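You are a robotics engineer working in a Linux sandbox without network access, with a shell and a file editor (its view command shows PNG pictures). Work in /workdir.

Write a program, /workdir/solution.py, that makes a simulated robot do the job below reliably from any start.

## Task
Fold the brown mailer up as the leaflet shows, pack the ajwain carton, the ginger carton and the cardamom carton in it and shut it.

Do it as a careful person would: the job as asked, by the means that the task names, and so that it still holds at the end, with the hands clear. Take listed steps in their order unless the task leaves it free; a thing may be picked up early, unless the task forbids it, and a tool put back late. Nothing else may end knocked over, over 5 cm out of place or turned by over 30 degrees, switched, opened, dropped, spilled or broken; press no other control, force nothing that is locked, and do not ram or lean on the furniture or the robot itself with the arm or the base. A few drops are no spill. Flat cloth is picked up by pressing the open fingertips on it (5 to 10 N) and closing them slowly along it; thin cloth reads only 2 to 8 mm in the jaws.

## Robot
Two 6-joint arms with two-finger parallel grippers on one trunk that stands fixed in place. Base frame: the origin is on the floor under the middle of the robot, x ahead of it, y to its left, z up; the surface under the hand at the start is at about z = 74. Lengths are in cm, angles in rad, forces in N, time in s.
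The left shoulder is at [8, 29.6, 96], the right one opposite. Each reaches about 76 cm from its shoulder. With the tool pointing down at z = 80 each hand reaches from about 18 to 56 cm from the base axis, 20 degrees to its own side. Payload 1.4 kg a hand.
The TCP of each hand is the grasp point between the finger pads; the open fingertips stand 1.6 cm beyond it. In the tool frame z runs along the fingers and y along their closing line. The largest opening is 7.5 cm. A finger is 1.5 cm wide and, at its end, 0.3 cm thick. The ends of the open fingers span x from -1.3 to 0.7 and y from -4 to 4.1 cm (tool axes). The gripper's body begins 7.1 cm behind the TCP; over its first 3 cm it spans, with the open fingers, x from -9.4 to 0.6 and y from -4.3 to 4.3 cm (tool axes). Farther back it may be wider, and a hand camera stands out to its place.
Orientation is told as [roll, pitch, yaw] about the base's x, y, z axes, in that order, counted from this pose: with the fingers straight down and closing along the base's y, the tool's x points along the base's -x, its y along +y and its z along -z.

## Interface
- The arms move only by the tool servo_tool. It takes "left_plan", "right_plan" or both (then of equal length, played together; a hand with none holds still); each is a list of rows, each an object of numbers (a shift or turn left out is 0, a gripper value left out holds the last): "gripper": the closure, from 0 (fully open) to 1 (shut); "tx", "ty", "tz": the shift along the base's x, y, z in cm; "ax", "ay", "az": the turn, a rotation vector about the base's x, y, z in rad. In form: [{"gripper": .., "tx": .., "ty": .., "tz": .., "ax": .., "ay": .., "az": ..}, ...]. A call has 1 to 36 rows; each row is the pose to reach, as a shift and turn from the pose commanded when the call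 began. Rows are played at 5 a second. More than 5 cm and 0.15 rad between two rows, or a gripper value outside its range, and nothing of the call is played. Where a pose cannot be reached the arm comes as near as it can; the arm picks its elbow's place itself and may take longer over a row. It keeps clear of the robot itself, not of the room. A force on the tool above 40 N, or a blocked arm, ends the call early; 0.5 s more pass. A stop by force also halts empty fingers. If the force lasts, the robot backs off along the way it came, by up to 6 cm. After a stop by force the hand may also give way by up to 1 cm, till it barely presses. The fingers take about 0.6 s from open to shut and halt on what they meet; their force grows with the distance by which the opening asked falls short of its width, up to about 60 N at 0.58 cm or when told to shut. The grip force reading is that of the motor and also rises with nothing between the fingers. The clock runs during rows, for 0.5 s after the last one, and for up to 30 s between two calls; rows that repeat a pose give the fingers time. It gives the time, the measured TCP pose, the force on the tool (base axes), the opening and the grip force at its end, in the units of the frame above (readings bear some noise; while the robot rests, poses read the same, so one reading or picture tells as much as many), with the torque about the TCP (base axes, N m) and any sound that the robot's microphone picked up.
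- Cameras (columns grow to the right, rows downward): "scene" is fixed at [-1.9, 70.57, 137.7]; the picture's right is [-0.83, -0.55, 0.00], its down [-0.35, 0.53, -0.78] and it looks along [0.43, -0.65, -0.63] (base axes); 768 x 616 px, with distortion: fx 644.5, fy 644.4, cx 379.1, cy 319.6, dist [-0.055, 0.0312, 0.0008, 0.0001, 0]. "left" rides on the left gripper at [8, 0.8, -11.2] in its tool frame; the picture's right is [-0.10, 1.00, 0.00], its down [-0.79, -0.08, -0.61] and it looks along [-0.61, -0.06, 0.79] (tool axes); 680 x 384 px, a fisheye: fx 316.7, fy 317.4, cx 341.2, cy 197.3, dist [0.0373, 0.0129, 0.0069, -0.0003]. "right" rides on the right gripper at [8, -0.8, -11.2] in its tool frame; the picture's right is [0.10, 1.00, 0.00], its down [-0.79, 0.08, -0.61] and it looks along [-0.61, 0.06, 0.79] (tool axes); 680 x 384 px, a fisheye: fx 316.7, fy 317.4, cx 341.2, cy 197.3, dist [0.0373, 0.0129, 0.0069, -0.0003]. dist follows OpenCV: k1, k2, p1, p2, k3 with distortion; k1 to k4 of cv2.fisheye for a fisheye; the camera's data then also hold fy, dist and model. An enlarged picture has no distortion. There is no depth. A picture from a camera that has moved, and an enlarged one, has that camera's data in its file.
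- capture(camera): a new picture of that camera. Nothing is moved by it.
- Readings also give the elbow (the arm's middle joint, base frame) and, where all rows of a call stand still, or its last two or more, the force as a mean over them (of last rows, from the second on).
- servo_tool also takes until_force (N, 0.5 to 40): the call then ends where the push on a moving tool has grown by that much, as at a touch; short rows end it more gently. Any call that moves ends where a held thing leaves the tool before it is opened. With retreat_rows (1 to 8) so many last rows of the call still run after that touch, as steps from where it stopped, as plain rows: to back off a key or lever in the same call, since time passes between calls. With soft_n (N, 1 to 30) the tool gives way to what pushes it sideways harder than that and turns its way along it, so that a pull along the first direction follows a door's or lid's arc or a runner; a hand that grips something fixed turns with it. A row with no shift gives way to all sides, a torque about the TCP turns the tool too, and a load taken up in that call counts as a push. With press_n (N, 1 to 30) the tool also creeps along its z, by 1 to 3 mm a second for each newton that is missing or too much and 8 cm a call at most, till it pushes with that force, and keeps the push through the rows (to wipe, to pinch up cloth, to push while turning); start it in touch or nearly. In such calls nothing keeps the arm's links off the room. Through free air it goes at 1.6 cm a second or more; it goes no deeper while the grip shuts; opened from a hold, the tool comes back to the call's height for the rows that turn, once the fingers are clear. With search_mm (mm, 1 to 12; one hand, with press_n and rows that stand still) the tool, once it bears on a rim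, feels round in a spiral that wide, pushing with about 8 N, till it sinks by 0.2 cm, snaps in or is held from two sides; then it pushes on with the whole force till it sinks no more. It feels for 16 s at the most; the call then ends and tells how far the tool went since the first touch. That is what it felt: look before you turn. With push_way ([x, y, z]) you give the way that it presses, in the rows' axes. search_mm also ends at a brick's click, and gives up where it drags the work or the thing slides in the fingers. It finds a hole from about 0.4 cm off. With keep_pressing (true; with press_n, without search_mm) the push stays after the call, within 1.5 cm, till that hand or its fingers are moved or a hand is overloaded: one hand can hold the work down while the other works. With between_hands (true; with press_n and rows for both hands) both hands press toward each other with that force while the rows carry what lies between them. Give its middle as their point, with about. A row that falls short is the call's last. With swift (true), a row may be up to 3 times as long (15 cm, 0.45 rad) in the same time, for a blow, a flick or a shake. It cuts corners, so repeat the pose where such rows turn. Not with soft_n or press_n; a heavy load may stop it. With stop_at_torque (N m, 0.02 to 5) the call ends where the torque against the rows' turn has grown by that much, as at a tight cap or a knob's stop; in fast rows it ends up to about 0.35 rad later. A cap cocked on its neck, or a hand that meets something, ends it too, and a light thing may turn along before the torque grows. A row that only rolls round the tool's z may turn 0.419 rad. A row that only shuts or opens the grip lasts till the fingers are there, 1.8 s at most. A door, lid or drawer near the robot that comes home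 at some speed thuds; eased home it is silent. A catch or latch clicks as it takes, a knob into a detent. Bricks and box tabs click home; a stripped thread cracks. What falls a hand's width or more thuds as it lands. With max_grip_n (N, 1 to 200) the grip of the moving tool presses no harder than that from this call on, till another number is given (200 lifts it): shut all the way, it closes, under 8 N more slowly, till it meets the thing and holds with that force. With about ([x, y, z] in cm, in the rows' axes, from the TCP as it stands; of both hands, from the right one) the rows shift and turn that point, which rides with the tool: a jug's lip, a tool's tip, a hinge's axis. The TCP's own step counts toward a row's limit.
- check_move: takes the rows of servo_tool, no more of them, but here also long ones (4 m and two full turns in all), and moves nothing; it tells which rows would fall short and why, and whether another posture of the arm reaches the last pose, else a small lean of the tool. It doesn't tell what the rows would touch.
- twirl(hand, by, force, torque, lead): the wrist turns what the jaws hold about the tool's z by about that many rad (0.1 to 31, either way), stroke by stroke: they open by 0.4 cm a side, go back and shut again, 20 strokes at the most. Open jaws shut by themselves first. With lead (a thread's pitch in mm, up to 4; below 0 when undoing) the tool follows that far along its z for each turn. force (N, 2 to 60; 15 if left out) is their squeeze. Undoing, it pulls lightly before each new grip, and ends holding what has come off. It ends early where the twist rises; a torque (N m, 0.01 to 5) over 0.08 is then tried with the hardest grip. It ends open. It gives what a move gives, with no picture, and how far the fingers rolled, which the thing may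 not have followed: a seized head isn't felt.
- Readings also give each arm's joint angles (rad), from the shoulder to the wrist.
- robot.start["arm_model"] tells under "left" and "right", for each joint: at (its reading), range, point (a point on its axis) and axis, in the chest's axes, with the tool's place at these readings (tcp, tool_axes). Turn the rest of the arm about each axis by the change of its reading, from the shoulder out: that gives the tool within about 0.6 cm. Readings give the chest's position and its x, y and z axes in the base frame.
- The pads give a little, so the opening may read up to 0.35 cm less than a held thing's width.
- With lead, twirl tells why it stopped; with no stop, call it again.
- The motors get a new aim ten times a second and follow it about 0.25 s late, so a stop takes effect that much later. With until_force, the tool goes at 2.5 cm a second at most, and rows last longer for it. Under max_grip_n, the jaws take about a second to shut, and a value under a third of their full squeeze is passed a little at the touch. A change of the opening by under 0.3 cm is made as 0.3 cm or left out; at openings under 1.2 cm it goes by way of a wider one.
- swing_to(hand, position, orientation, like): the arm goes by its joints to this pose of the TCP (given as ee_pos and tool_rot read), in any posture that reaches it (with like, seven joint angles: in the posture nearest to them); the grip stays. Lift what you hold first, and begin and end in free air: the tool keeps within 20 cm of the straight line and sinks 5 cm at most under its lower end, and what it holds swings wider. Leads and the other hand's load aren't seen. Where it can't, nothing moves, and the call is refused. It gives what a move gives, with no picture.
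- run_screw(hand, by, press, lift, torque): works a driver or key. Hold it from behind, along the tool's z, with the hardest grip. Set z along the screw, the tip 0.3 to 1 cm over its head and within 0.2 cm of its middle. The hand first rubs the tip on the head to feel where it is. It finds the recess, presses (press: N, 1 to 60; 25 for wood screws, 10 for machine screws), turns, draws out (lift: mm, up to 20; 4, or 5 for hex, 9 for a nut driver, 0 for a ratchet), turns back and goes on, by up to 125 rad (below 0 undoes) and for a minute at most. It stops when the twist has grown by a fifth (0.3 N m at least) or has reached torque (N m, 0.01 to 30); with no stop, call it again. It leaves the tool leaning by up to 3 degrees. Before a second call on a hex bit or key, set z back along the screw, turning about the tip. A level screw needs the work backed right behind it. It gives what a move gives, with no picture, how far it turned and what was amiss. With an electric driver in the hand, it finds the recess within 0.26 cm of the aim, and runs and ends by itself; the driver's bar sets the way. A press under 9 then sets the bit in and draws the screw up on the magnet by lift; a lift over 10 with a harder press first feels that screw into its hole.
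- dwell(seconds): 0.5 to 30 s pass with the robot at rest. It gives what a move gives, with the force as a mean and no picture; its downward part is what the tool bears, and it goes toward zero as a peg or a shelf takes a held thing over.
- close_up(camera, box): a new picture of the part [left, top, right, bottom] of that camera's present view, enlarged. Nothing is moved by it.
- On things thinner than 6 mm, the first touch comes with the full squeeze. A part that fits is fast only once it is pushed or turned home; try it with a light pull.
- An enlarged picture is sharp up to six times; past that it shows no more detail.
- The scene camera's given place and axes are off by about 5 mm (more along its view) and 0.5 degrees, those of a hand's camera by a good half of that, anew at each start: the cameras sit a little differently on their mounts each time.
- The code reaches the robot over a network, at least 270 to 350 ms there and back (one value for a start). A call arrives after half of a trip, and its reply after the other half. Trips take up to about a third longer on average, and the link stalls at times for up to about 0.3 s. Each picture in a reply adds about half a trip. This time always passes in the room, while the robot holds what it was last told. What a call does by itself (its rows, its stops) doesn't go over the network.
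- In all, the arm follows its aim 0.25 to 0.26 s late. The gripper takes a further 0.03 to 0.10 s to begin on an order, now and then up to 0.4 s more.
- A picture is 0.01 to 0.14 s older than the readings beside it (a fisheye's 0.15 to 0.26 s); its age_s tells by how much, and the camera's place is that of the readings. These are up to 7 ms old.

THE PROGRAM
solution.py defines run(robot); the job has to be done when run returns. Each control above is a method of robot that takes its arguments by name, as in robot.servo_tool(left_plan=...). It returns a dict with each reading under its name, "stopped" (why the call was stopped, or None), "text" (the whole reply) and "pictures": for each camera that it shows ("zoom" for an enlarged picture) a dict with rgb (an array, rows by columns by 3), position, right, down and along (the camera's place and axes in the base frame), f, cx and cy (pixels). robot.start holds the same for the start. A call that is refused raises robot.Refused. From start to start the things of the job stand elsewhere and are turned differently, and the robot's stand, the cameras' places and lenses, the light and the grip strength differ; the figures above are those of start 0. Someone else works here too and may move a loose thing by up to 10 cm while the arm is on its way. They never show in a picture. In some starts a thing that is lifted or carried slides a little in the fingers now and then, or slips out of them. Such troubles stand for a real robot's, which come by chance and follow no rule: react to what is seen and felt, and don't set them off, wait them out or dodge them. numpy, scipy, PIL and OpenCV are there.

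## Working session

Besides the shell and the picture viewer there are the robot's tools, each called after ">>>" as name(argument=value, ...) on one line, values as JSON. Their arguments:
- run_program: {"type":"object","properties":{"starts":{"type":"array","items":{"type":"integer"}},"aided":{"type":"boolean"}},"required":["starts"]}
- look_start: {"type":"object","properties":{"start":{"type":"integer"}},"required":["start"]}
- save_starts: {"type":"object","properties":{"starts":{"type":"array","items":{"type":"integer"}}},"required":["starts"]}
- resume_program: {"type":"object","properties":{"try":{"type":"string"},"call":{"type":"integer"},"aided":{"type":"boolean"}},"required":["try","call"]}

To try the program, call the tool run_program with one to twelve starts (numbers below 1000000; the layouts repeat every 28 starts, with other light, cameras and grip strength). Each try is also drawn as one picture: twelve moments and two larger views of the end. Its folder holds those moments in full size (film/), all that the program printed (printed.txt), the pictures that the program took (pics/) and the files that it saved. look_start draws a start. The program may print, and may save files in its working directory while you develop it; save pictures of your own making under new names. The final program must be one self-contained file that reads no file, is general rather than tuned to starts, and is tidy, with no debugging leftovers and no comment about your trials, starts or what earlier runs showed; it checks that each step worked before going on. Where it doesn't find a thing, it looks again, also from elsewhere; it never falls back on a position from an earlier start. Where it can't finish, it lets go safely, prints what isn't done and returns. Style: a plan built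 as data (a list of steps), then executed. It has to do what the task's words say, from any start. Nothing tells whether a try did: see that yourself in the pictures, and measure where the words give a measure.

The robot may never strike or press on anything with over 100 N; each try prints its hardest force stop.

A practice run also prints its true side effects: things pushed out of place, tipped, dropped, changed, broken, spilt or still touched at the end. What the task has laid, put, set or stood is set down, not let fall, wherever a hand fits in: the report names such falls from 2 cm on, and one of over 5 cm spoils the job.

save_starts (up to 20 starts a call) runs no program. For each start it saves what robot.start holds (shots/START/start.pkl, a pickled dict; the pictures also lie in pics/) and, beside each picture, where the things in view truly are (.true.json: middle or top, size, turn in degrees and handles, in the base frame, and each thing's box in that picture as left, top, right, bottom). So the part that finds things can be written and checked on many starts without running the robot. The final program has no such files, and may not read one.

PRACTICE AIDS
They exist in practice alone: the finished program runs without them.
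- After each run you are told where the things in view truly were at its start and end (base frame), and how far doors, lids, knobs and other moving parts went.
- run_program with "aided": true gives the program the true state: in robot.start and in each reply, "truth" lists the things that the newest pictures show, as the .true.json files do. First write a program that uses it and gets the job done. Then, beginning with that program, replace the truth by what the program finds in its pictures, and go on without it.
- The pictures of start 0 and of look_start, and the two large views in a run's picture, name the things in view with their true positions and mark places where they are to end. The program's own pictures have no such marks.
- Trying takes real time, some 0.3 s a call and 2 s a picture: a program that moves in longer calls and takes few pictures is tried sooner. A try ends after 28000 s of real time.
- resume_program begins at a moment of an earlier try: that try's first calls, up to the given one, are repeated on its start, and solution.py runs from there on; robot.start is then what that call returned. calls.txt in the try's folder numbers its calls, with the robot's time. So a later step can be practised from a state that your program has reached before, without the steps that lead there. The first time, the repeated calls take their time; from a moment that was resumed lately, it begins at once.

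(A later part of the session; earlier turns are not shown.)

View /workdir/tmp/m0.jpg

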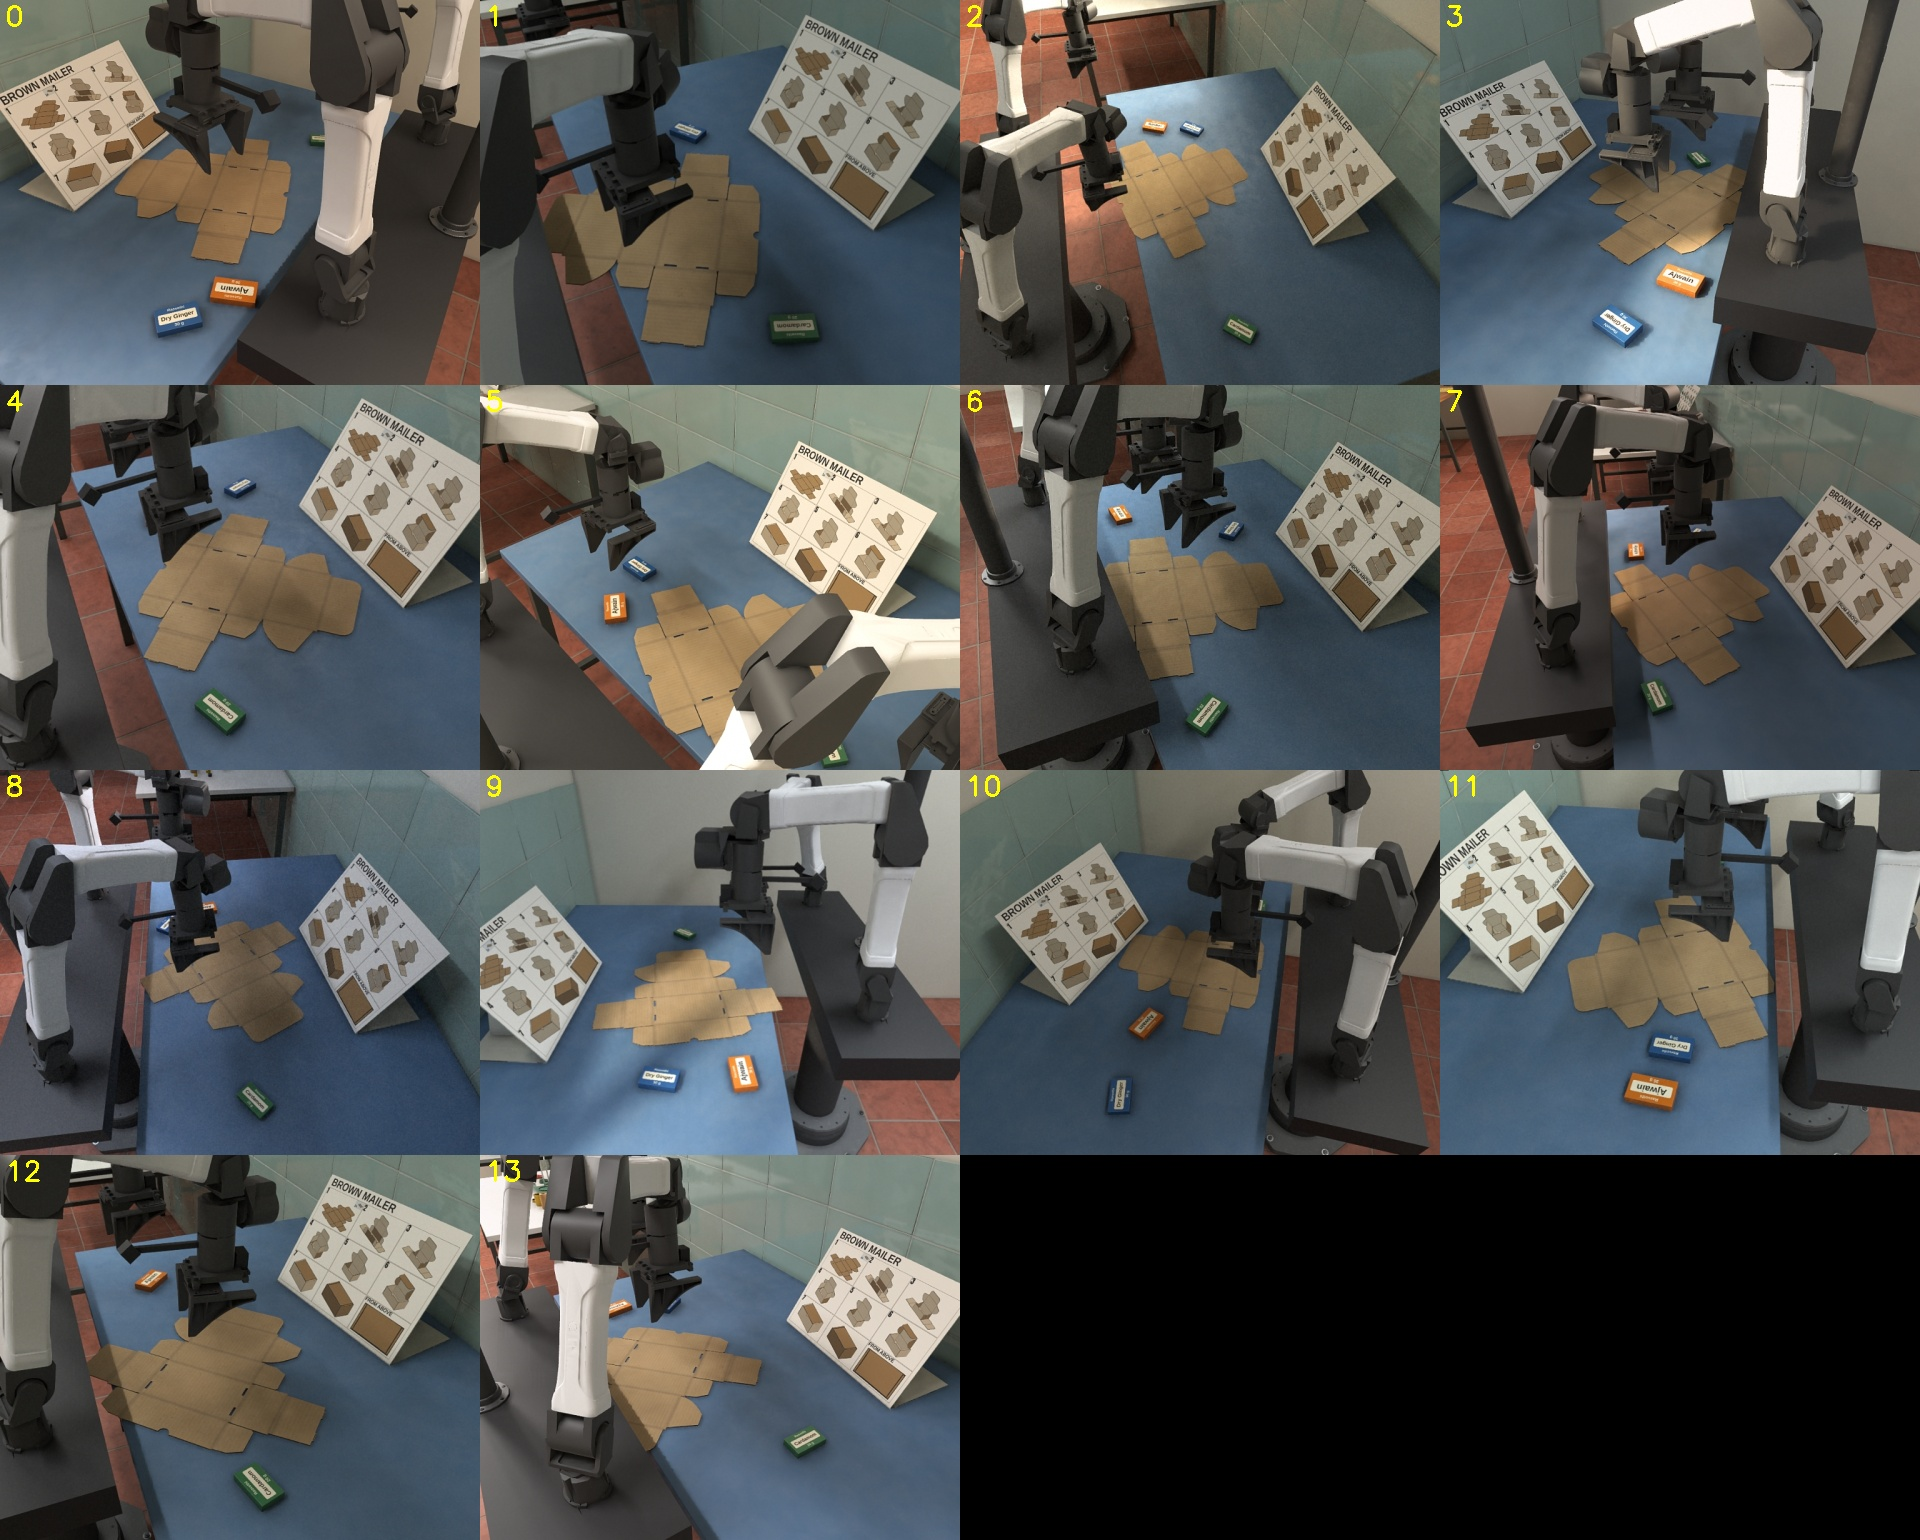

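View /workdir/tmp/m1.jpg

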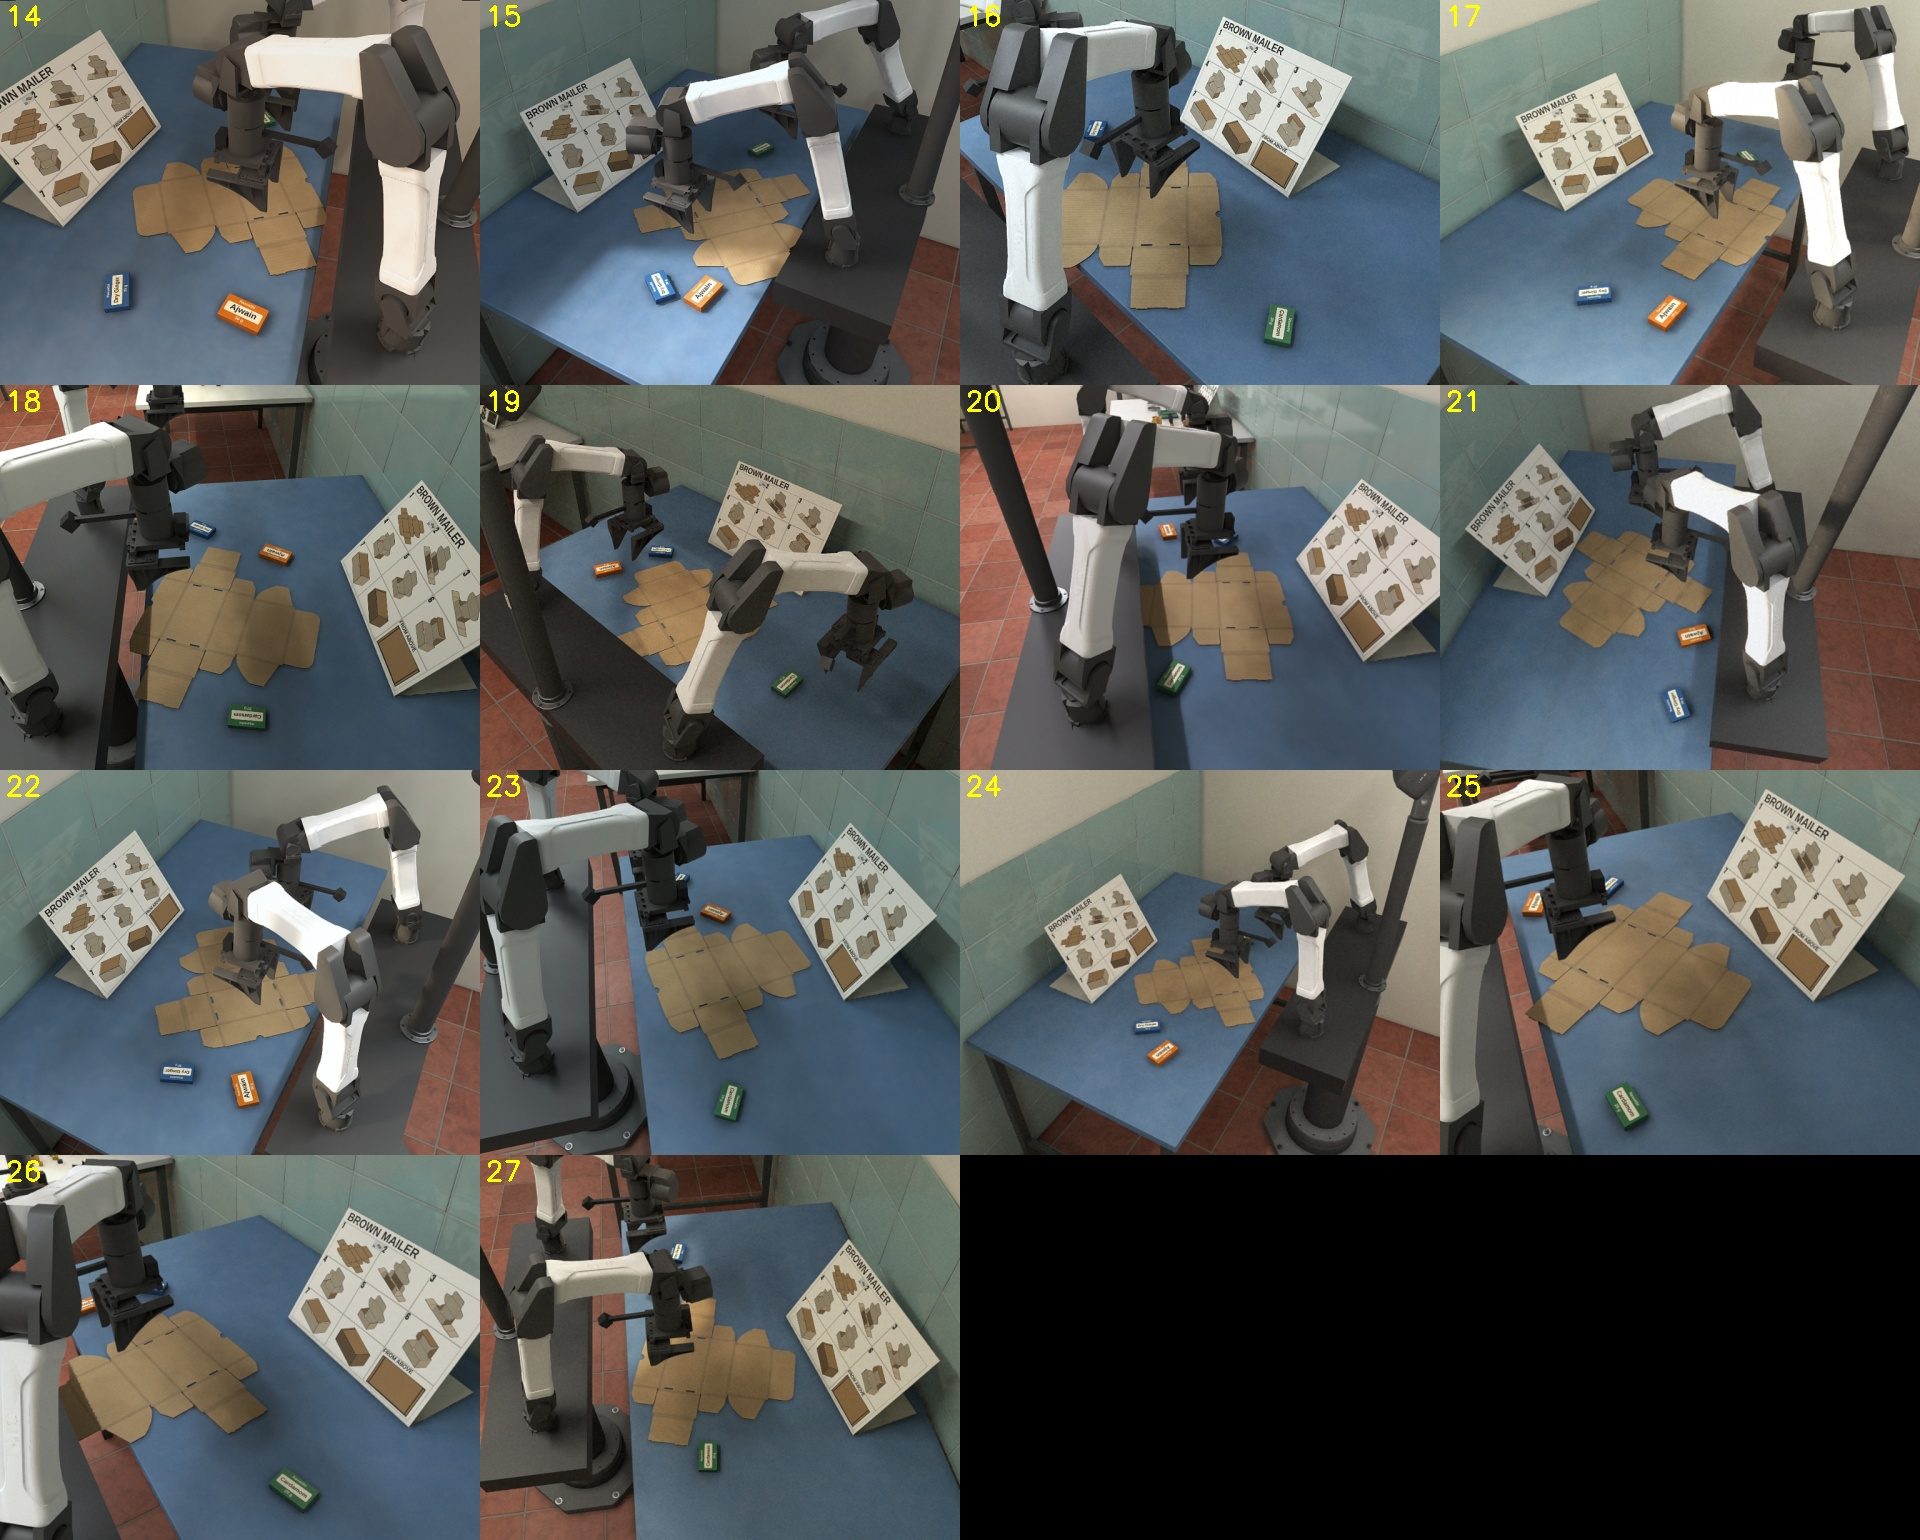

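```bash
cd /workdir; cat > solution.py <<'E'
import numpy as np, os, sys
def run(robot):
    print(os.getcwd(), sys.version, [a for a in dir(robot) if not a.startswith('_')])
    r=robot.servo_tool(right_plan=[dict(ty=-2*i,tz=1.5*i,tx=-1*i) for i in range(1,11)])
    print(r['text']); print(r.keys()); print(r['pictures'].keys())
    for t in r['truth']: print(t)
    r=robot.close_up(camera='scene',box=[420,20,768,370])
    print(r['text'])
    r=robot.close_up(camera='scene',box=[470,60,620,210])
    r=robot.close_up(camera='scene',box=[590,100,760,260])
    r=robot.close_up(camera='scene',box=[430,140,590,300])
    r=robot.close_up(camera='scene',box=[530,190,730,370])
    r=robot.close_up(camera='scene',box=[90,230,470,580])
    print({k:v for k,v in r['pictures']['zoom'].items() if k!='rgb'})
E

```

```text
(no output)
```

>>> run_program(starts=[1], aided=true)

```text
start 1: the program ran to its end; ended at 5 s after 7 calls; force stops 0; side effects: none; picture: runs/003_start1/film.png
truly, at the start (base frame, cm): brown mailer middle [42.8, 8.8, 74.1], turned 59.0 degrees; ajwain carton middle [38.8, 38.5, 74.8], turned -61.0 degrees; brown mailer inside top [42.4, 9.0, 74.3], turned 59.0 degrees; ginger carton middle [54.5, 40.0, 74.8], turned 123.0 degrees; cardamom carton middle [48.8, -18.8, 74.8], turned 157.0 degrees; brown mailer left back ear middle [28.7, 3.2, 74.1], turned to 0.0 degrees (shut 90.0, open 0.0); brown mailer left wall top middle [33.8, -6.2, 74.1], turned to 0.0 degrees (shut 90.0, open 0.0); brown mailer left inner wall middle [31.8, -9.6, 74.1], turned to 0.0 degrees (shut 90.0, open 0.0); brown mailer left outer wall middle [35.9, -2.8, 74.1], turned to -0.0 degrees (shut 90.0, open 0.0); brown mailer left lid wing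 middle [21.1, 8.4, 74.1], turned to 0.0 degrees (shut 90.0, open 0.0); brown mailer left front ear middle [44.5, -6.2, 74.1], turned to -0.0 degrees (shut 90.0, open 0.0); brown mailer back wall middle [34.8, 13.6, 74.1], turned to -0.0 degrees (shut 90.0, open 0.0); brown mailer lid middle [26.9, 18.3, 74.1], turned to -0.0 degrees (shut 90.0, open 0.0); brown mailer front wall middle [50.7, 4.1, 74.1], turned to 0.0 degrees (shut 90.0, open 0.0); brown mailer tuck flap middle [19.4, 22.8, 74.1], turned to -0.0 degrees (shut 90.0, open 0.0); brown mailer right back ear middle [41.0, 23.8, 74.1], turned to 0.0 degrees (shut 90.0, open 0.0)
truly, at the end (base frame, cm): brown mailer middle [42.8, 8.8, 74.1], turned 59.0 degrees; ajwain carton middle [38.8, 38.5, 74.8], turned -61.0 degrees; brown mailer inside top [42.4, 9.0, 74.3], turned 59.0 degrees; ginger carton middle [54.5, 40.0, 74.8], turned 123.0 degrees; cardamom carton middle [48.8, -18.8, 74.8], turned 157.0 degrees; brown mailer left inner wall middle [31.8, -9.6, 74.1], turned to 0.0 degrees (shut 90.0, open 0.0); brown mailer left wall top middle [33.8, -6.2, 74.1], turned to 0.0 degrees (shut 90.0, open 0.0); brown mailer left outer wall middle [35.9, -2.8, 74.1], turned to -0.0 degrees (shut 90.0, open 0.0); brown mailer left back ear middle [28.7, 3.2, 74.1], turned to 0.0 degrees (shut 90.0, open 0.0); brown mailer left lid wing middle [21.1, 8.4, 74.1], turned to 0.0 degrees (shut 90.0, open 0.0); brown mailer left front ear middle [44.5, -6.2, 74.1], turned to -0.0 degrees (shut 90.0, open 0.0); brown mailer right lid wing middle [32.8, 28.0, 74.1], turned to 0.0 degrees (shut 90.0, open 0.0); brown mailer back wall middle [34.8, 13.6, 74.1], turned to -0.0 degrees (shut 90.0, open 0.0); brown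 mailer tuck flap middle [19.4, 22.8, 74.1], turned to -0.0 degrees (shut 90.0, open 0.0); brown mailer lid middle [26.9, 18.3, 74.1], turned to -0.0 degrees (shut 90.0, open 0.0)
truly, parts that move: brown mailer left back ear turns from 90 (shut) to 0 (open) degrees: 0 at the start, 0 to 0 on the way, 0 at the end; brown mailer left wall top turns from 90 (shut) to 0 (open) degrees: 0 at the start, 0 to 0 on the way, 0 at the end; brown mailer left inner wall turns from 90 (shut) to 0 (open) degrees: 0 at the start, 0 to 0 on the way, 0 at the end; brown mailer left outer wall turns from 90 (shut) to 0 (open) degrees: -0 at the start, -0 to -0 on the way, -0 at the end; brown mailer left lid wing turns from 90 (shut) to 0 (open) degrees: 0 at the start, 0 to 0 on the way, 0 at the end; brown mailer left front ear turns from 90 (shut) to 0 (open) degrees: -0 at the start, -0 to -0 on the way, -0 at the end; brown mailer back wall turns from 90 (shut) to 0 (open) degrees: -0 at the start, -0 to -0 on the way, -0 at the end; brown mailer lid turns from 90 (shut) to 0 (open) degrees: -0 at the start, -0 to -0 on the way, -0 at the end
 'size': [8.0, 4.8, 1.7], 'yaw': 123.0, 'tilt': 0, 'foot_top_z': [74.0, 75.7]}
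{'name': 'cardamom carton', 'centre': [48.8, -18.8, 74.8], 'size': [7.5, 4.5, 1.6], 'yaw': 157.0, 'tilt': 0, 'foot_top_z': [74.0, 75.6]}
{'name': 'brown mailer left inner wall', 'centre': [31.8, -9.6, 74.1], 'handles': [[30.4, -12.0, 74.1]], 'moves': 'turns', 'axis': [-0.86, 0.51, 0.0], 'pivot': [33.7, -6.5, 74.1], 'now': 0.0, 'shut_open': [90.0, 0.0]}
{'name': 'brown mailer left wall top', 'centre': [33.8, -6.2, 74.1], 'moves': 'turns', 'axis': [-0.86, 0.51, 0.0], 'pivot': [34.0, -5.9, 74.1], 'now': 0.0, 'shut_open': [90.0, 0.0]}
{'name': 'brown mailer left outer wall', 'centre': [35.9, -2.8, 74.1], 'moves': 'turns', 'axis': [-0.86, 0.51, 0.0], 'pivot': [37.7, 0.4, 74.1], 'now': -0.0, 'shut_open': [90.0, 0.0]}
{'name': 'brown mailer left back ear', 'centre': [28.7, 3.2, 74.1], 'handles': [[28.1, 1.3, 74.1]], 'moves': 'turns', 'axis': [-0.86, 0.51, 0.0], 'pivot': [29.9, 5.5, 74.1], 'now': 0.0, 'shut_open': [90.0, 0.0]}
{'name': 'brown mailer left lid wing', 'centre': [21.1, 8.4, 74.1], 'handles': [[18.7, 6.5, 74.1]], 'moves': 'turns', 'axis': [-0.86, 0.51, 0.0], 'pivot': [22.6, 10.7, 74.1], 'now': 0.0, 'shut_open': [90.0, 0.0]}
{'name': 'brown mailer left front ear', 'centre': [44.5, -6.2, 74.1], 'handles': [[43.2, -7.6, 74.1]], 'moves': 'turns', 'axis': [-0.86, 0.51, 0.0], 'pivot': [46.0, -4.1, 74.1], 'now': -0.0, 'shut_open': [90.0, 0.0]}
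{'name': 'brown mailer right lid wing', 'centre': [32.8, 28.0, 74.1], 'handles': [[33.4, 31.1, 74.1]], 'moves': 'turns', 'axis': [0.86, -0.51, 0.0], 'pivot': [31.5, 25.7, 74.1], 'now': 0.0, 'shut_open': [90.0, 0.0]}
{'name': 'brown mailer back wall', 'centre': [34.8, 13.6, 74.1], 'moves': 'turns', 'axis': [0.51, 0.86, 0.0], 'pivot': [37.9, 11.7, 74.1], 'now': -0.0, 'shut_open': [90.0, 0.0]}
{'name': 'brown mailer tuck flap', 'centre': [19.4, 22.8, 74.1], 'handles': [[17.2, 24.0, 74.1]], 'moves': 'turns', 'axis': [0.51, 0.86, 0.0], 'pivot': [22.2, 21.1, 74.1], 'now': -0.0, 'shut_open': [90.0, 0.0]}
{'name': 'brown mailer lid', 'centre': [26.9, 18.3, 74.1], 'moves': 'turns', 'axis': [0.51, 0.86, 0.0], 'pivot': [31.6, 15.5, 74.1], 'now': -0.0, 'shut_open': [90.0, 0.0]}
1.72 times; it has an f, cx and cy of its own
{'position': array([ 19.42, -52.46, 142.71]), 'right': array([ 0.907 , -0.4211,  0.    ]), 'down': array([-0.2867, -0.6176, -0.7324]), 'along': array([ 0.3084,  0.6643, -0.6809]), 'f': 1319.1, 'cx': 558.5, 'cy': 156.9, 'age_s': 0.028}
```

```bash
cd /workdir; ls runs/003_start1 runs/003_start1/*; cat runs/003_start1/calls.txt; head -c 2500 runs/003_start1/printed.txt; python3 -c "
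import cv2,glob,numpy as np
f=sorted(glob.glob('runs/003_start1/pics/*zoom*.png'));print(f)
ims=[cv2.resize(cv2.imread(x),(700,700)) for x in f[1:5]]
cv2.imwrite('tmp/a.jpg',np.vstack([np.hstack(ims[:2]),np.hstack(ims[2:])]))
"
```

```text
runs/003_start1/calls.txt
runs/003_start1/film.png
runs/003_start1/printed.txt
runs/003_start1/solution.py

runs/003_start1:
calls.txt
film
film.png
pics
printed.txt
solution.py

runs/003_start1/film:
00_0s.png
01_0s.png
02_0s.png
03_0s.png
04_0s.png
05_0s.png
06_5s.png
07_5s.png
08_5s.png
09_5s.png
10_5s.png
11_5s.png

runs/003_start1/pics:
000_left.json
000_left.png
000_right.json
000_right.png
000_scene.json
000_scene.png
002_zoom.json
002_zoom.png
003_zoom.json
003_zoom.png
004_zoom.json
004_zoom.png
005_zoom.json
005_zoom.png
006_zoom.json
006_zoom.png
007_zoom.json
007_zoom.png
1 1.9 s servo_tool
2 2.2 s close_up
3 2.7 s close_up
4 3.2 s close_up
5 3.6 s close_up
6 4.1 s close_up
7 4.6 s close_up
/workdir/runs/003_start1 3.13.15 (main, Aug  5 2026, 12:25:43) [GCC 15.3.0] ['Refused', 'start']
time: 1.9
left_ee_pos: [24.63, 59.48, 95.38]
left_tool_rot: [0.014, 0.002, 0.004]
left_contact_force: [1.3, 0.4, 0.3]
left_moment: [0.0, -0.01, 0.0]
left_width: 7.5
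left_finger_force: 0.1
left_joint angles: [-0.904, 0.389, 0.0, 1.463, 1.279, 1.581, -0.901]
left_elbow: [13.42, 39.41, 120.39]
right_ee_pos: [21.89, -14.46, 103.45]
right_tool_rot: [-0.002, -0.01, 0.003]
right_contact_force: [1.1, 1.1, 0.7]
right_moment: [0.01, -0.03, -0.03]
right_width: 7.5
right_finger_force: 0.0
right_joint angles: [0.66, -0.049, 0.0, 1.655, 1.531, 1.578, 0.656]
right_elbow: [6.61, -29.59, 122.4]
right hand out of reach, approached as far as the arm can: row 6 (row 6: joint 4 at its end (1 is at the shoulder); short by 1.5 cm and 0.0 rad)
right joints allow a turn about the tool's z of: [0.524, -2.094]
chest position: [0.02, -0.0, 96.01]
chest axes: [[1.0, 0.0, 0.0], [0.0, 1.0, 0.0], [0.0, 0.0, 1.0]]
dict_keys(['stopped', 'text', 'time', 'left_ee_pos', 'left_tool_rot', 'left_contact_force', 'left_moment', 'left_width', 'left_finger_force', 'left_joint angles', 'left_elbow', 'right_ee_pos', 'right_tool_rot', 'right_contact_force', 'right_moment', 'right_width', 'right_finger_force', 'right_joint angles', 'right_elbow', 'right hand out of reach, approached as far as the arm can', "right joints allow a turn about the tool's z of", 'chest position', 'chest axes', 'truth', 'pictures'])
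dict_keys([])
{'name': 'brown mailer', 'centre': [42.8, 8.8, 74.1], 'size': [19.6, 11.3, 0.3], 'yaw': 59.0, 'tilt': 0, 'foot_top_z': [74.0, 74.3]}
{'name': 'ajwain carton', 'centre': [38.8, 38.5, 74.8], 'size': [8.5, 5.0, 1.7], 'yaw': -61.0, 'tilt': 0, 'foot_top_z': [74.0, 75.7]}
{'name': 'brown mailer inside', 'top': [42.4, 9.0, 74.3], 'size': [15.2, 8.6], 'yaw': 59.0}
{'name': 'ginger carton', 'centre': [54.5, 40.0, 74.8], 'size': [8.0, 4.8, 1.7], 'yaw': 123.0, 'tilt': 0, 'foot_top_z': [74.0, 75.7]}
{'name': 'cardamom carton', 'centre': [48.8, -18.8, 74.8], 'size': [7.5, 4.5, 1.6], 'yaw': 157.0, 'tilt': 0, 'foot_top_z': [74.0, 75.6]}
{'name': 'brown mailer left inner wall', 'centre': [31.8, -9.6, 74.1], 'handles': [[30.4, -12.0, 74.1]], 'moves': 'turns', 'axis': [-0.86, 0.51, 0.0], 'pivot': [33.7, -6.5, 74.1], 'now': 0.0, 'shut_open': [90.0, 0.0]}
{'name': 'brown mailer left wall top', 'centre': [33.8, -6.2, 74.1], 'moves': 'turns', 'axis': [-0.86, 0.51, 0.0], 'pivot': [34.0, -5.9, 74.1], 'now': 0.0, ['runs/003_start1/pics/002_zoom.png', 'runs/003_start1/pics/003_zoom.png', 'runs/003_start1/pics/004_zoom.png', 'runs/003_start1/pics/005_zoom.png', 'runs/003_start1/pics/006_zoom.png', 'runs/003_start1/pics/007_zoom.png']
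```

View /workdir/tmp/a.jpg

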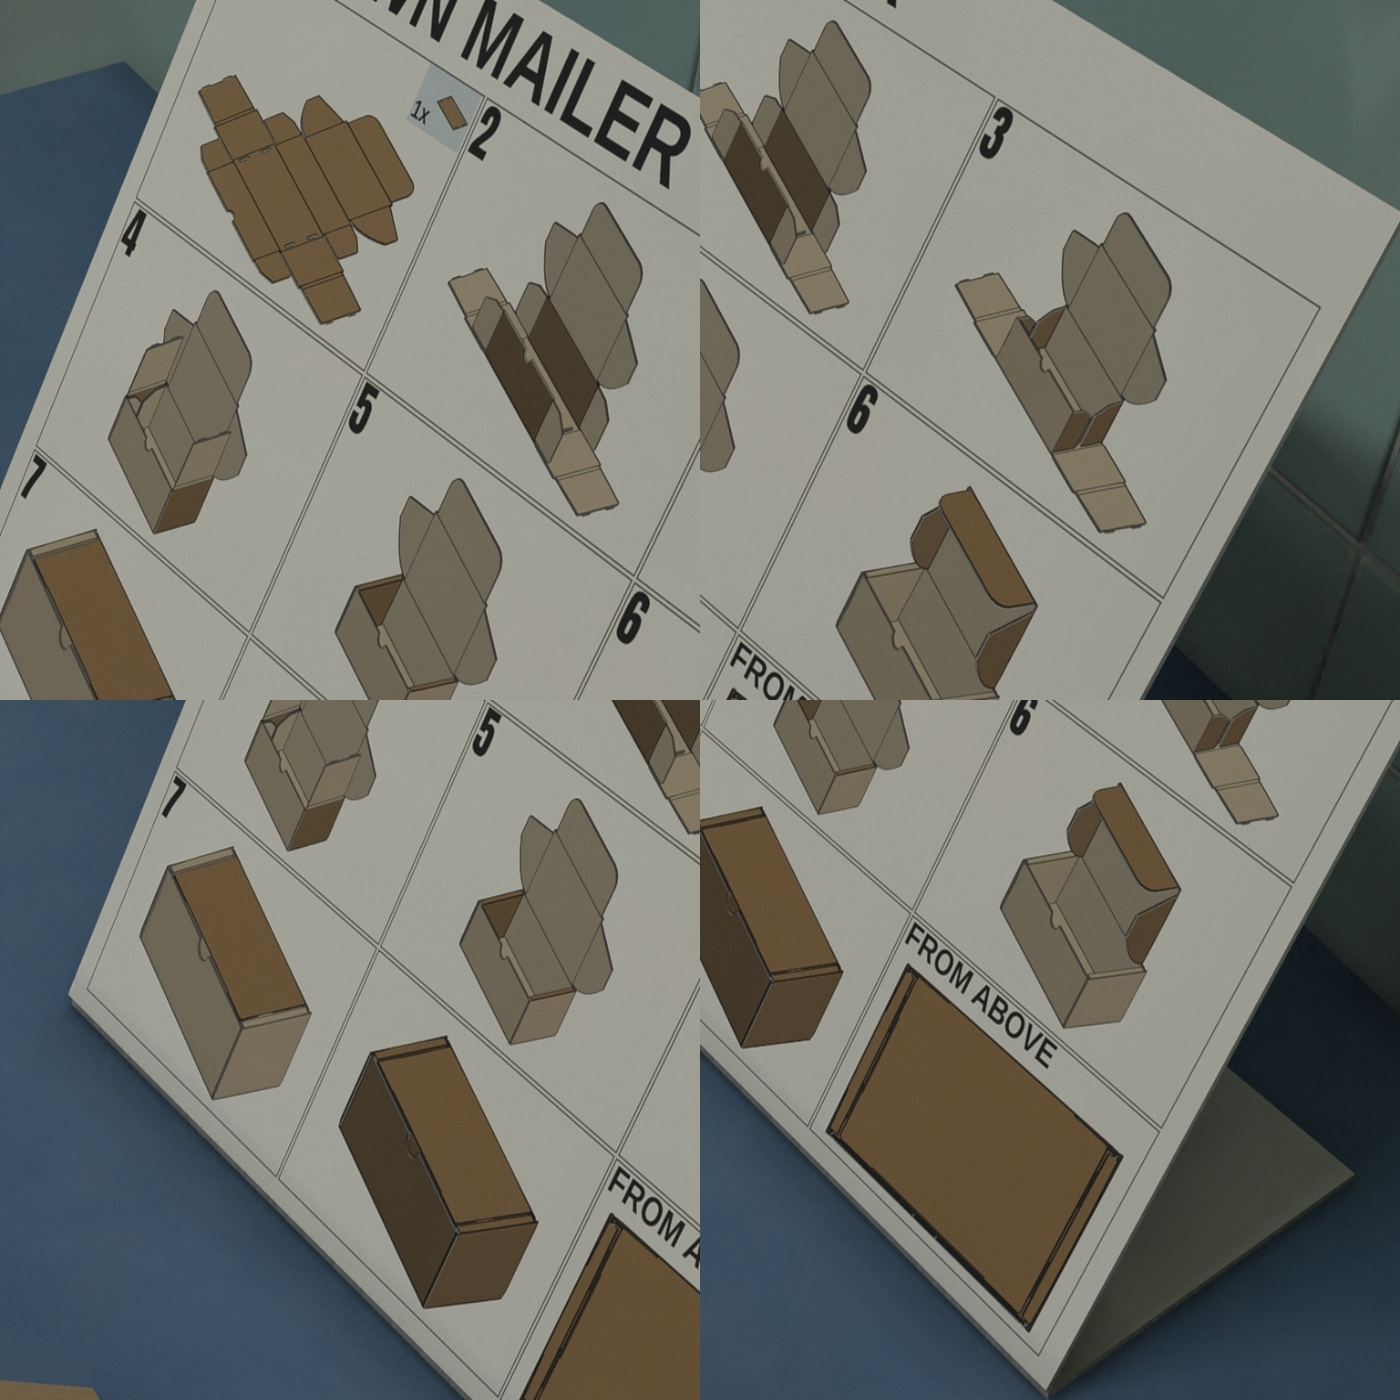

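```bash
cd /workdir; cat > tmp/geo.py <<'E'
import json,numpy as np,cv2
acc={}
for s in range(28):
    t={}
    for c in ['scene','left','right']:
        for x in json.load(open(f'shots/{s}/pics/000_{c}.true.json'))['things']: t[x['name']]=x
    m=t['brown mailer']; 
    # refine yaw through far parts
    y=np.radians(m['yaw'])
    R=np.array([[np.cos(y),np.sin(y)],[-np.sin(y),np.cos(y)]])
    for n,x in t.items():
        if 'pivot' in x:
            row=list(R@(np.array(x['pivot'][:2])-m['centre'][:2]))+list(R@(np.array(x['centre'][:2])-m['centre'][:2]))+list(R@np.array(x['axis'][:2]))
            row+=list(R@(np.array(x['handles'][0][:2])-m['centre'][:2])) if 'handles' in x else [0,0]
            acc.setdefault(n,[]).append(row)
for n in sorted(acc): print(n[13:].ljust(18),len(acc[n]),np.round(np.mean(acc[n],0),2))
import pickle
for s in range(0,28):
    d=pickle.load(open(f'shots/{s}/start.pkl','rb')); p=d['pictures']['scene']
    print(s,d['left_ee_pos'],d['right_ee_pos'],d['chest position'],p['position'],p['f'],p['rgb'].shape,d['pictures']['left']['f'])
E
python3 tmp/geo.py
cat > tmp/ortho.py <<'E'
import json,numpy as np,cv2
def project(p,P):
    d=P-np.array(p['position']); x=d@np.array(p['right']);y=d@np.array(p['down']);z=d@np.array(p['along'])
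    a,b=x/z,y/z
    if p.get('model')=='radial':
        k1,k2,p1,p2,k3=p['dist'];r=a*a+b*b;g=1+k1*r+k2*r*r+k3*r**3
        a,b=a*g+2*p1*a*b+p2*(r+2*a*a),b*g+p1*(r+2*b*b)+2*p2*a*b
    return a*p['f']+p['cx'],b*p.get('fy',p['f'])+p['cy']
s=4;p=json.load(open(f'shots/{s}/pics/000_scene.json'));im=cv2.imread(f'shots/{s}/pics/000_scene.png')
y=np.radians(-133);c=np.array([45.7,2.5])
u,v=np.meshgrid(np.arange(-26,26,0.04),np.arange(33,-15,-0.04))
P=np.stack([c[0]+u*np.cos(y)-v*np.sin(y),c[1]+u*np.sin(y)+v*np.cos(y),u*0+74.3],-1)
a,b=project(p,P);o=cv2.remap(im,a.astype('f4'),b.astype('f4'),cv2.INTER_CUBIC)
cv2.imwrite('tmp/a.jpg',o)
E
python3 tmp/ortho.py
```

```text
back wall          28 [ 0.01  5.66 -0.01  9.32  1.    0.    0.    0.  ]
front wall         22 [ 0.   -5.64 -0.   -9.26 -1.   -0.    0.    0.  ]
left back ear      18 [ -9.5    9.38 -12.05   9.16  -0.     1.   -13.96   8.76]
left front ear     25 [ -9.48  -9.38 -12.01  -9.15  -0.     1.   -13.93  -8.78]
left inner wall    20 [-1.782e+01 -1.000e-02 -2.141e+01 -1.000e-02 -0.000e+00  1.000e+00
 -2.425e+01 -3.000e-02]
left lid wing      13 [ -8.74  18.29 -11.44  18.4   -0.     1.   -14.33  19.44]
left outer wall    24 [ -9.84   0.   -13.51   0.    -0.     1.     0.     0.  ]
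left wall top      22 [-1.714e+01 -1.000e-02 -1.749e+01 -0.000e+00 -0.000e+00  1.000e+00
  0.000e+00  0.000e+00]
lid                13 [-3.000e-02  1.296e+01 -1.000e-02  1.846e+01  1.000e+00  0.000e+00
  0.000e+00  0.000e+00]
right back ear     19 [ 9.47  9.39 11.98  9.18  0.   -1.   13.92  8.79]
right front ear    22 [ 9.49 -9.37 12.02 -9.14  0.   -1.   13.95 -8.76]
right inner wall   18 [17.81  0.03 21.4   0.04  0.   -1.   24.23  0.04]
right lid wing     12 [ 8.68 18.27 11.41 18.4   0.   -1.   14.28 19.43]
right outer wall   20 [ 9.84e+00  1.00e-02  1.35e+01  3.00e-02  0.00e+00 -1.00e+00  0.00e+00
  0.00e+00]
right wall top     22 [17.12  0.03 17.49  0.03  0.   -1.    0.    0.  ]
tuck flap          10 [-2.000e-02  2.391e+01 -1.000e-02  2.721e+01  1.000e+00  0.000e+00
 -1.000e-02  2.973e+01]
0 [30.8, 25.0, 101.67] [28.7, -42.08, 98.78] [0.0, 0.0, 96.0] [ -1.9   70.57 137.7 ] 644.5 (616, 768, 3) 316.7
1 [24.6, 59.5, 95.38] [27.09, -3.75, 95.3] [0.02, -0.0, 96.01] [ 19.42 -52.46 142.71] 760.0 (616, 768, 3) 316.7
2 [26.14, 58.54, 95.37] [27.3, -1.62, 95.19] [0.0, -0.02, 96.0] [ 37.77 -60.75 164.47] 563.2 (616, 768, 3) 316.7
3 [30.76, 24.78, 95.23] [27.16, 1.55, 95.33] [0.01, 0.01, 96.01] [ 10.93  86.31 133.79] 649.7 (616, 768, 3) 316.7
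4 [31.82, 23.33, 95.31] [32.19, -7.97, 95.38] [0.0, -0.01, 95.97] [ 17.94 -69.9  142.83] 762.5 (616, 768, 3) 316.7
5 [32.14, 22.84, 95.23] [35.8, -47.71, 95.24] [0.01, -0.01, 96.01] [ -4.8  -49.99 156.36] 794.1 (616, 768, 3) 316.7
6 [30.89, 12.43, 95.24] [29.29, -16.01, 98.61] [-0.01, 0.01, 96.01] [  6.95 -79.71 142.67] 666.9 (616, 768, 3) 316.7
7 [30.91, 11.9, 99.96] [30.47, -13.68, 98.05] [-0.0, -0.0, 95.98] [ 20.72 -81.37 139.45] 579.2 (616, 768, 3) 316.7
8 [27.99, 18.05, 102.55] [31.86, -9.72, 95.3] [-0.01, 0.01, 95.99] [ 37.97 -67.38 153.41] 571.3 (616, 768, 3) 316.7
9 [30.1, 25.71, 101.7] [27.12, -2.08, 95.36] [0.02, 0.0, 96.01] [ 40.2   87.55 135.68] 559.7 (616, 768, 3) 316.7
10 [28.81, 16.75, 99.74] [31.26, -10.88, 95.2] [-0.01, -0.0, 96.0] [ 27.81  73.27 153.59] 573.1 (616, 768, 3) 316.7
11 [32.86, 21.63, 97.92] [26.82, -5.41, 100.68] [-0.01, 0.0, 95.99] [ 32.47  80.99 143.96] 705.0 (616, 768, 3) 316.7
12 [26.67, 6.0, 98.8] [33.22, -21.34, 95.33] [0.0, 0.0, 96.01] [ 15.93 -85.14 138.82] 767.4 (616, 768, 3) 316.7
13 [36.35, 28.88, 95.29] [27.2, -3.29, 98.42] [0.01, -0.01, 96.02] [  2.7  -71.   137.07] 646.9 (616, 768, 3) 316.7
14 [30.97, 12.68, 95.32] [31.38, -11.49, 95.27] [-0.01, 0.0, 95.99] [ 22.61  68.04 149.53] 693.9 (616, 768, 3) 316.7
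15 [34.24, 42.24, 95.28] [27.11, 1.58, 97.46] [0.01, -0.01, 96.0] [ -4.46 110.18 163.18] 794.1 (616, 768, 3) 316.7
16 [31.26, 11.48, 95.34] [35.51, -16.92, 95.3] [-0.0, -0.01, 96.01] [ -2.92 -69.13 149.02] 770.6 (616, 768, 3) 316.7
17 [35.28, 17.81, 95.19] [34.86, -49.03, 95.23] [-0.0, 0.0, 96.01] [ -1.07 102.05 159.29] 794.1 (616, 768, 3) 316.7
18 [24.67, 48.18, 101.68] [25.1, -10.39, 101.53] [0.0, 0.01, 96.01] [ 36.8  -61.52 149.53] 608.4 (616, 768, 3) 316.7
19 [33.38, 21.2, 95.26] [36.71, -46.06, 95.2] [-0.0, -0.02, 96.0] [-29.48 -75.14 172.92] 794.1 (616, 768, 3) 316.7
20 [31.91, 29.95, 95.19] [27.07, -3.13, 95.41] [-0.01, -0.01, 95.99] [ 19.13 -64.5  139.06] 560.2 (616, 768, 3) 316.7
21 [26.7, 5.47, 95.34] [35.85, -16.46, 95.33] [-0.01, -0.03, 96.03] [ 21.52  60.52 162.17] 547.7 (616, 768, 3) 316.7
22 [28.5, 17.3, 102.56] [31.15, -11.76, 95.36] [0.01, -0.01, 95.99] [  3.97  79.98 183.2 ] 794.1 (616, 768, 3) 316.7
23 [30.71, 12.8, 95.35] [31.19, -12.01, 98.9] [0.0, -0.01, 95.98] [ 31.99 -72.69 153.76] 607.1 (616, 768, 3) 316.7
24 [31.43, 23.82, 95.32] [27.24, -2.09, 95.28] [-0.01, 0.0, 96.0] [-13.93 134.39 188.19] 794.1 (616, 768, 3) 316.7
25 [31.86, 43.48, 95.25] [27.03, 2.86, 95.43] [0.01, 0.02, 95.99] [ 23.48 -62.01 147.55] 753.5 (616, 768, 3) 316.7
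26 [22.45, 60.65, 95.46] [27.19, 1.14, 97.7] [0.02, 0.01, 96.01] [ 14.24 -61.58 144.25] 741.7 (616, 768, 3) 316.7
27 [30.7, 13.08, 100.75] [33.48, -20.89, 97.27] [0.0, 0.01, 96.0] [ 37.71 -89.56 188.07] 794.1 (616, 768, 3) 316.7
```

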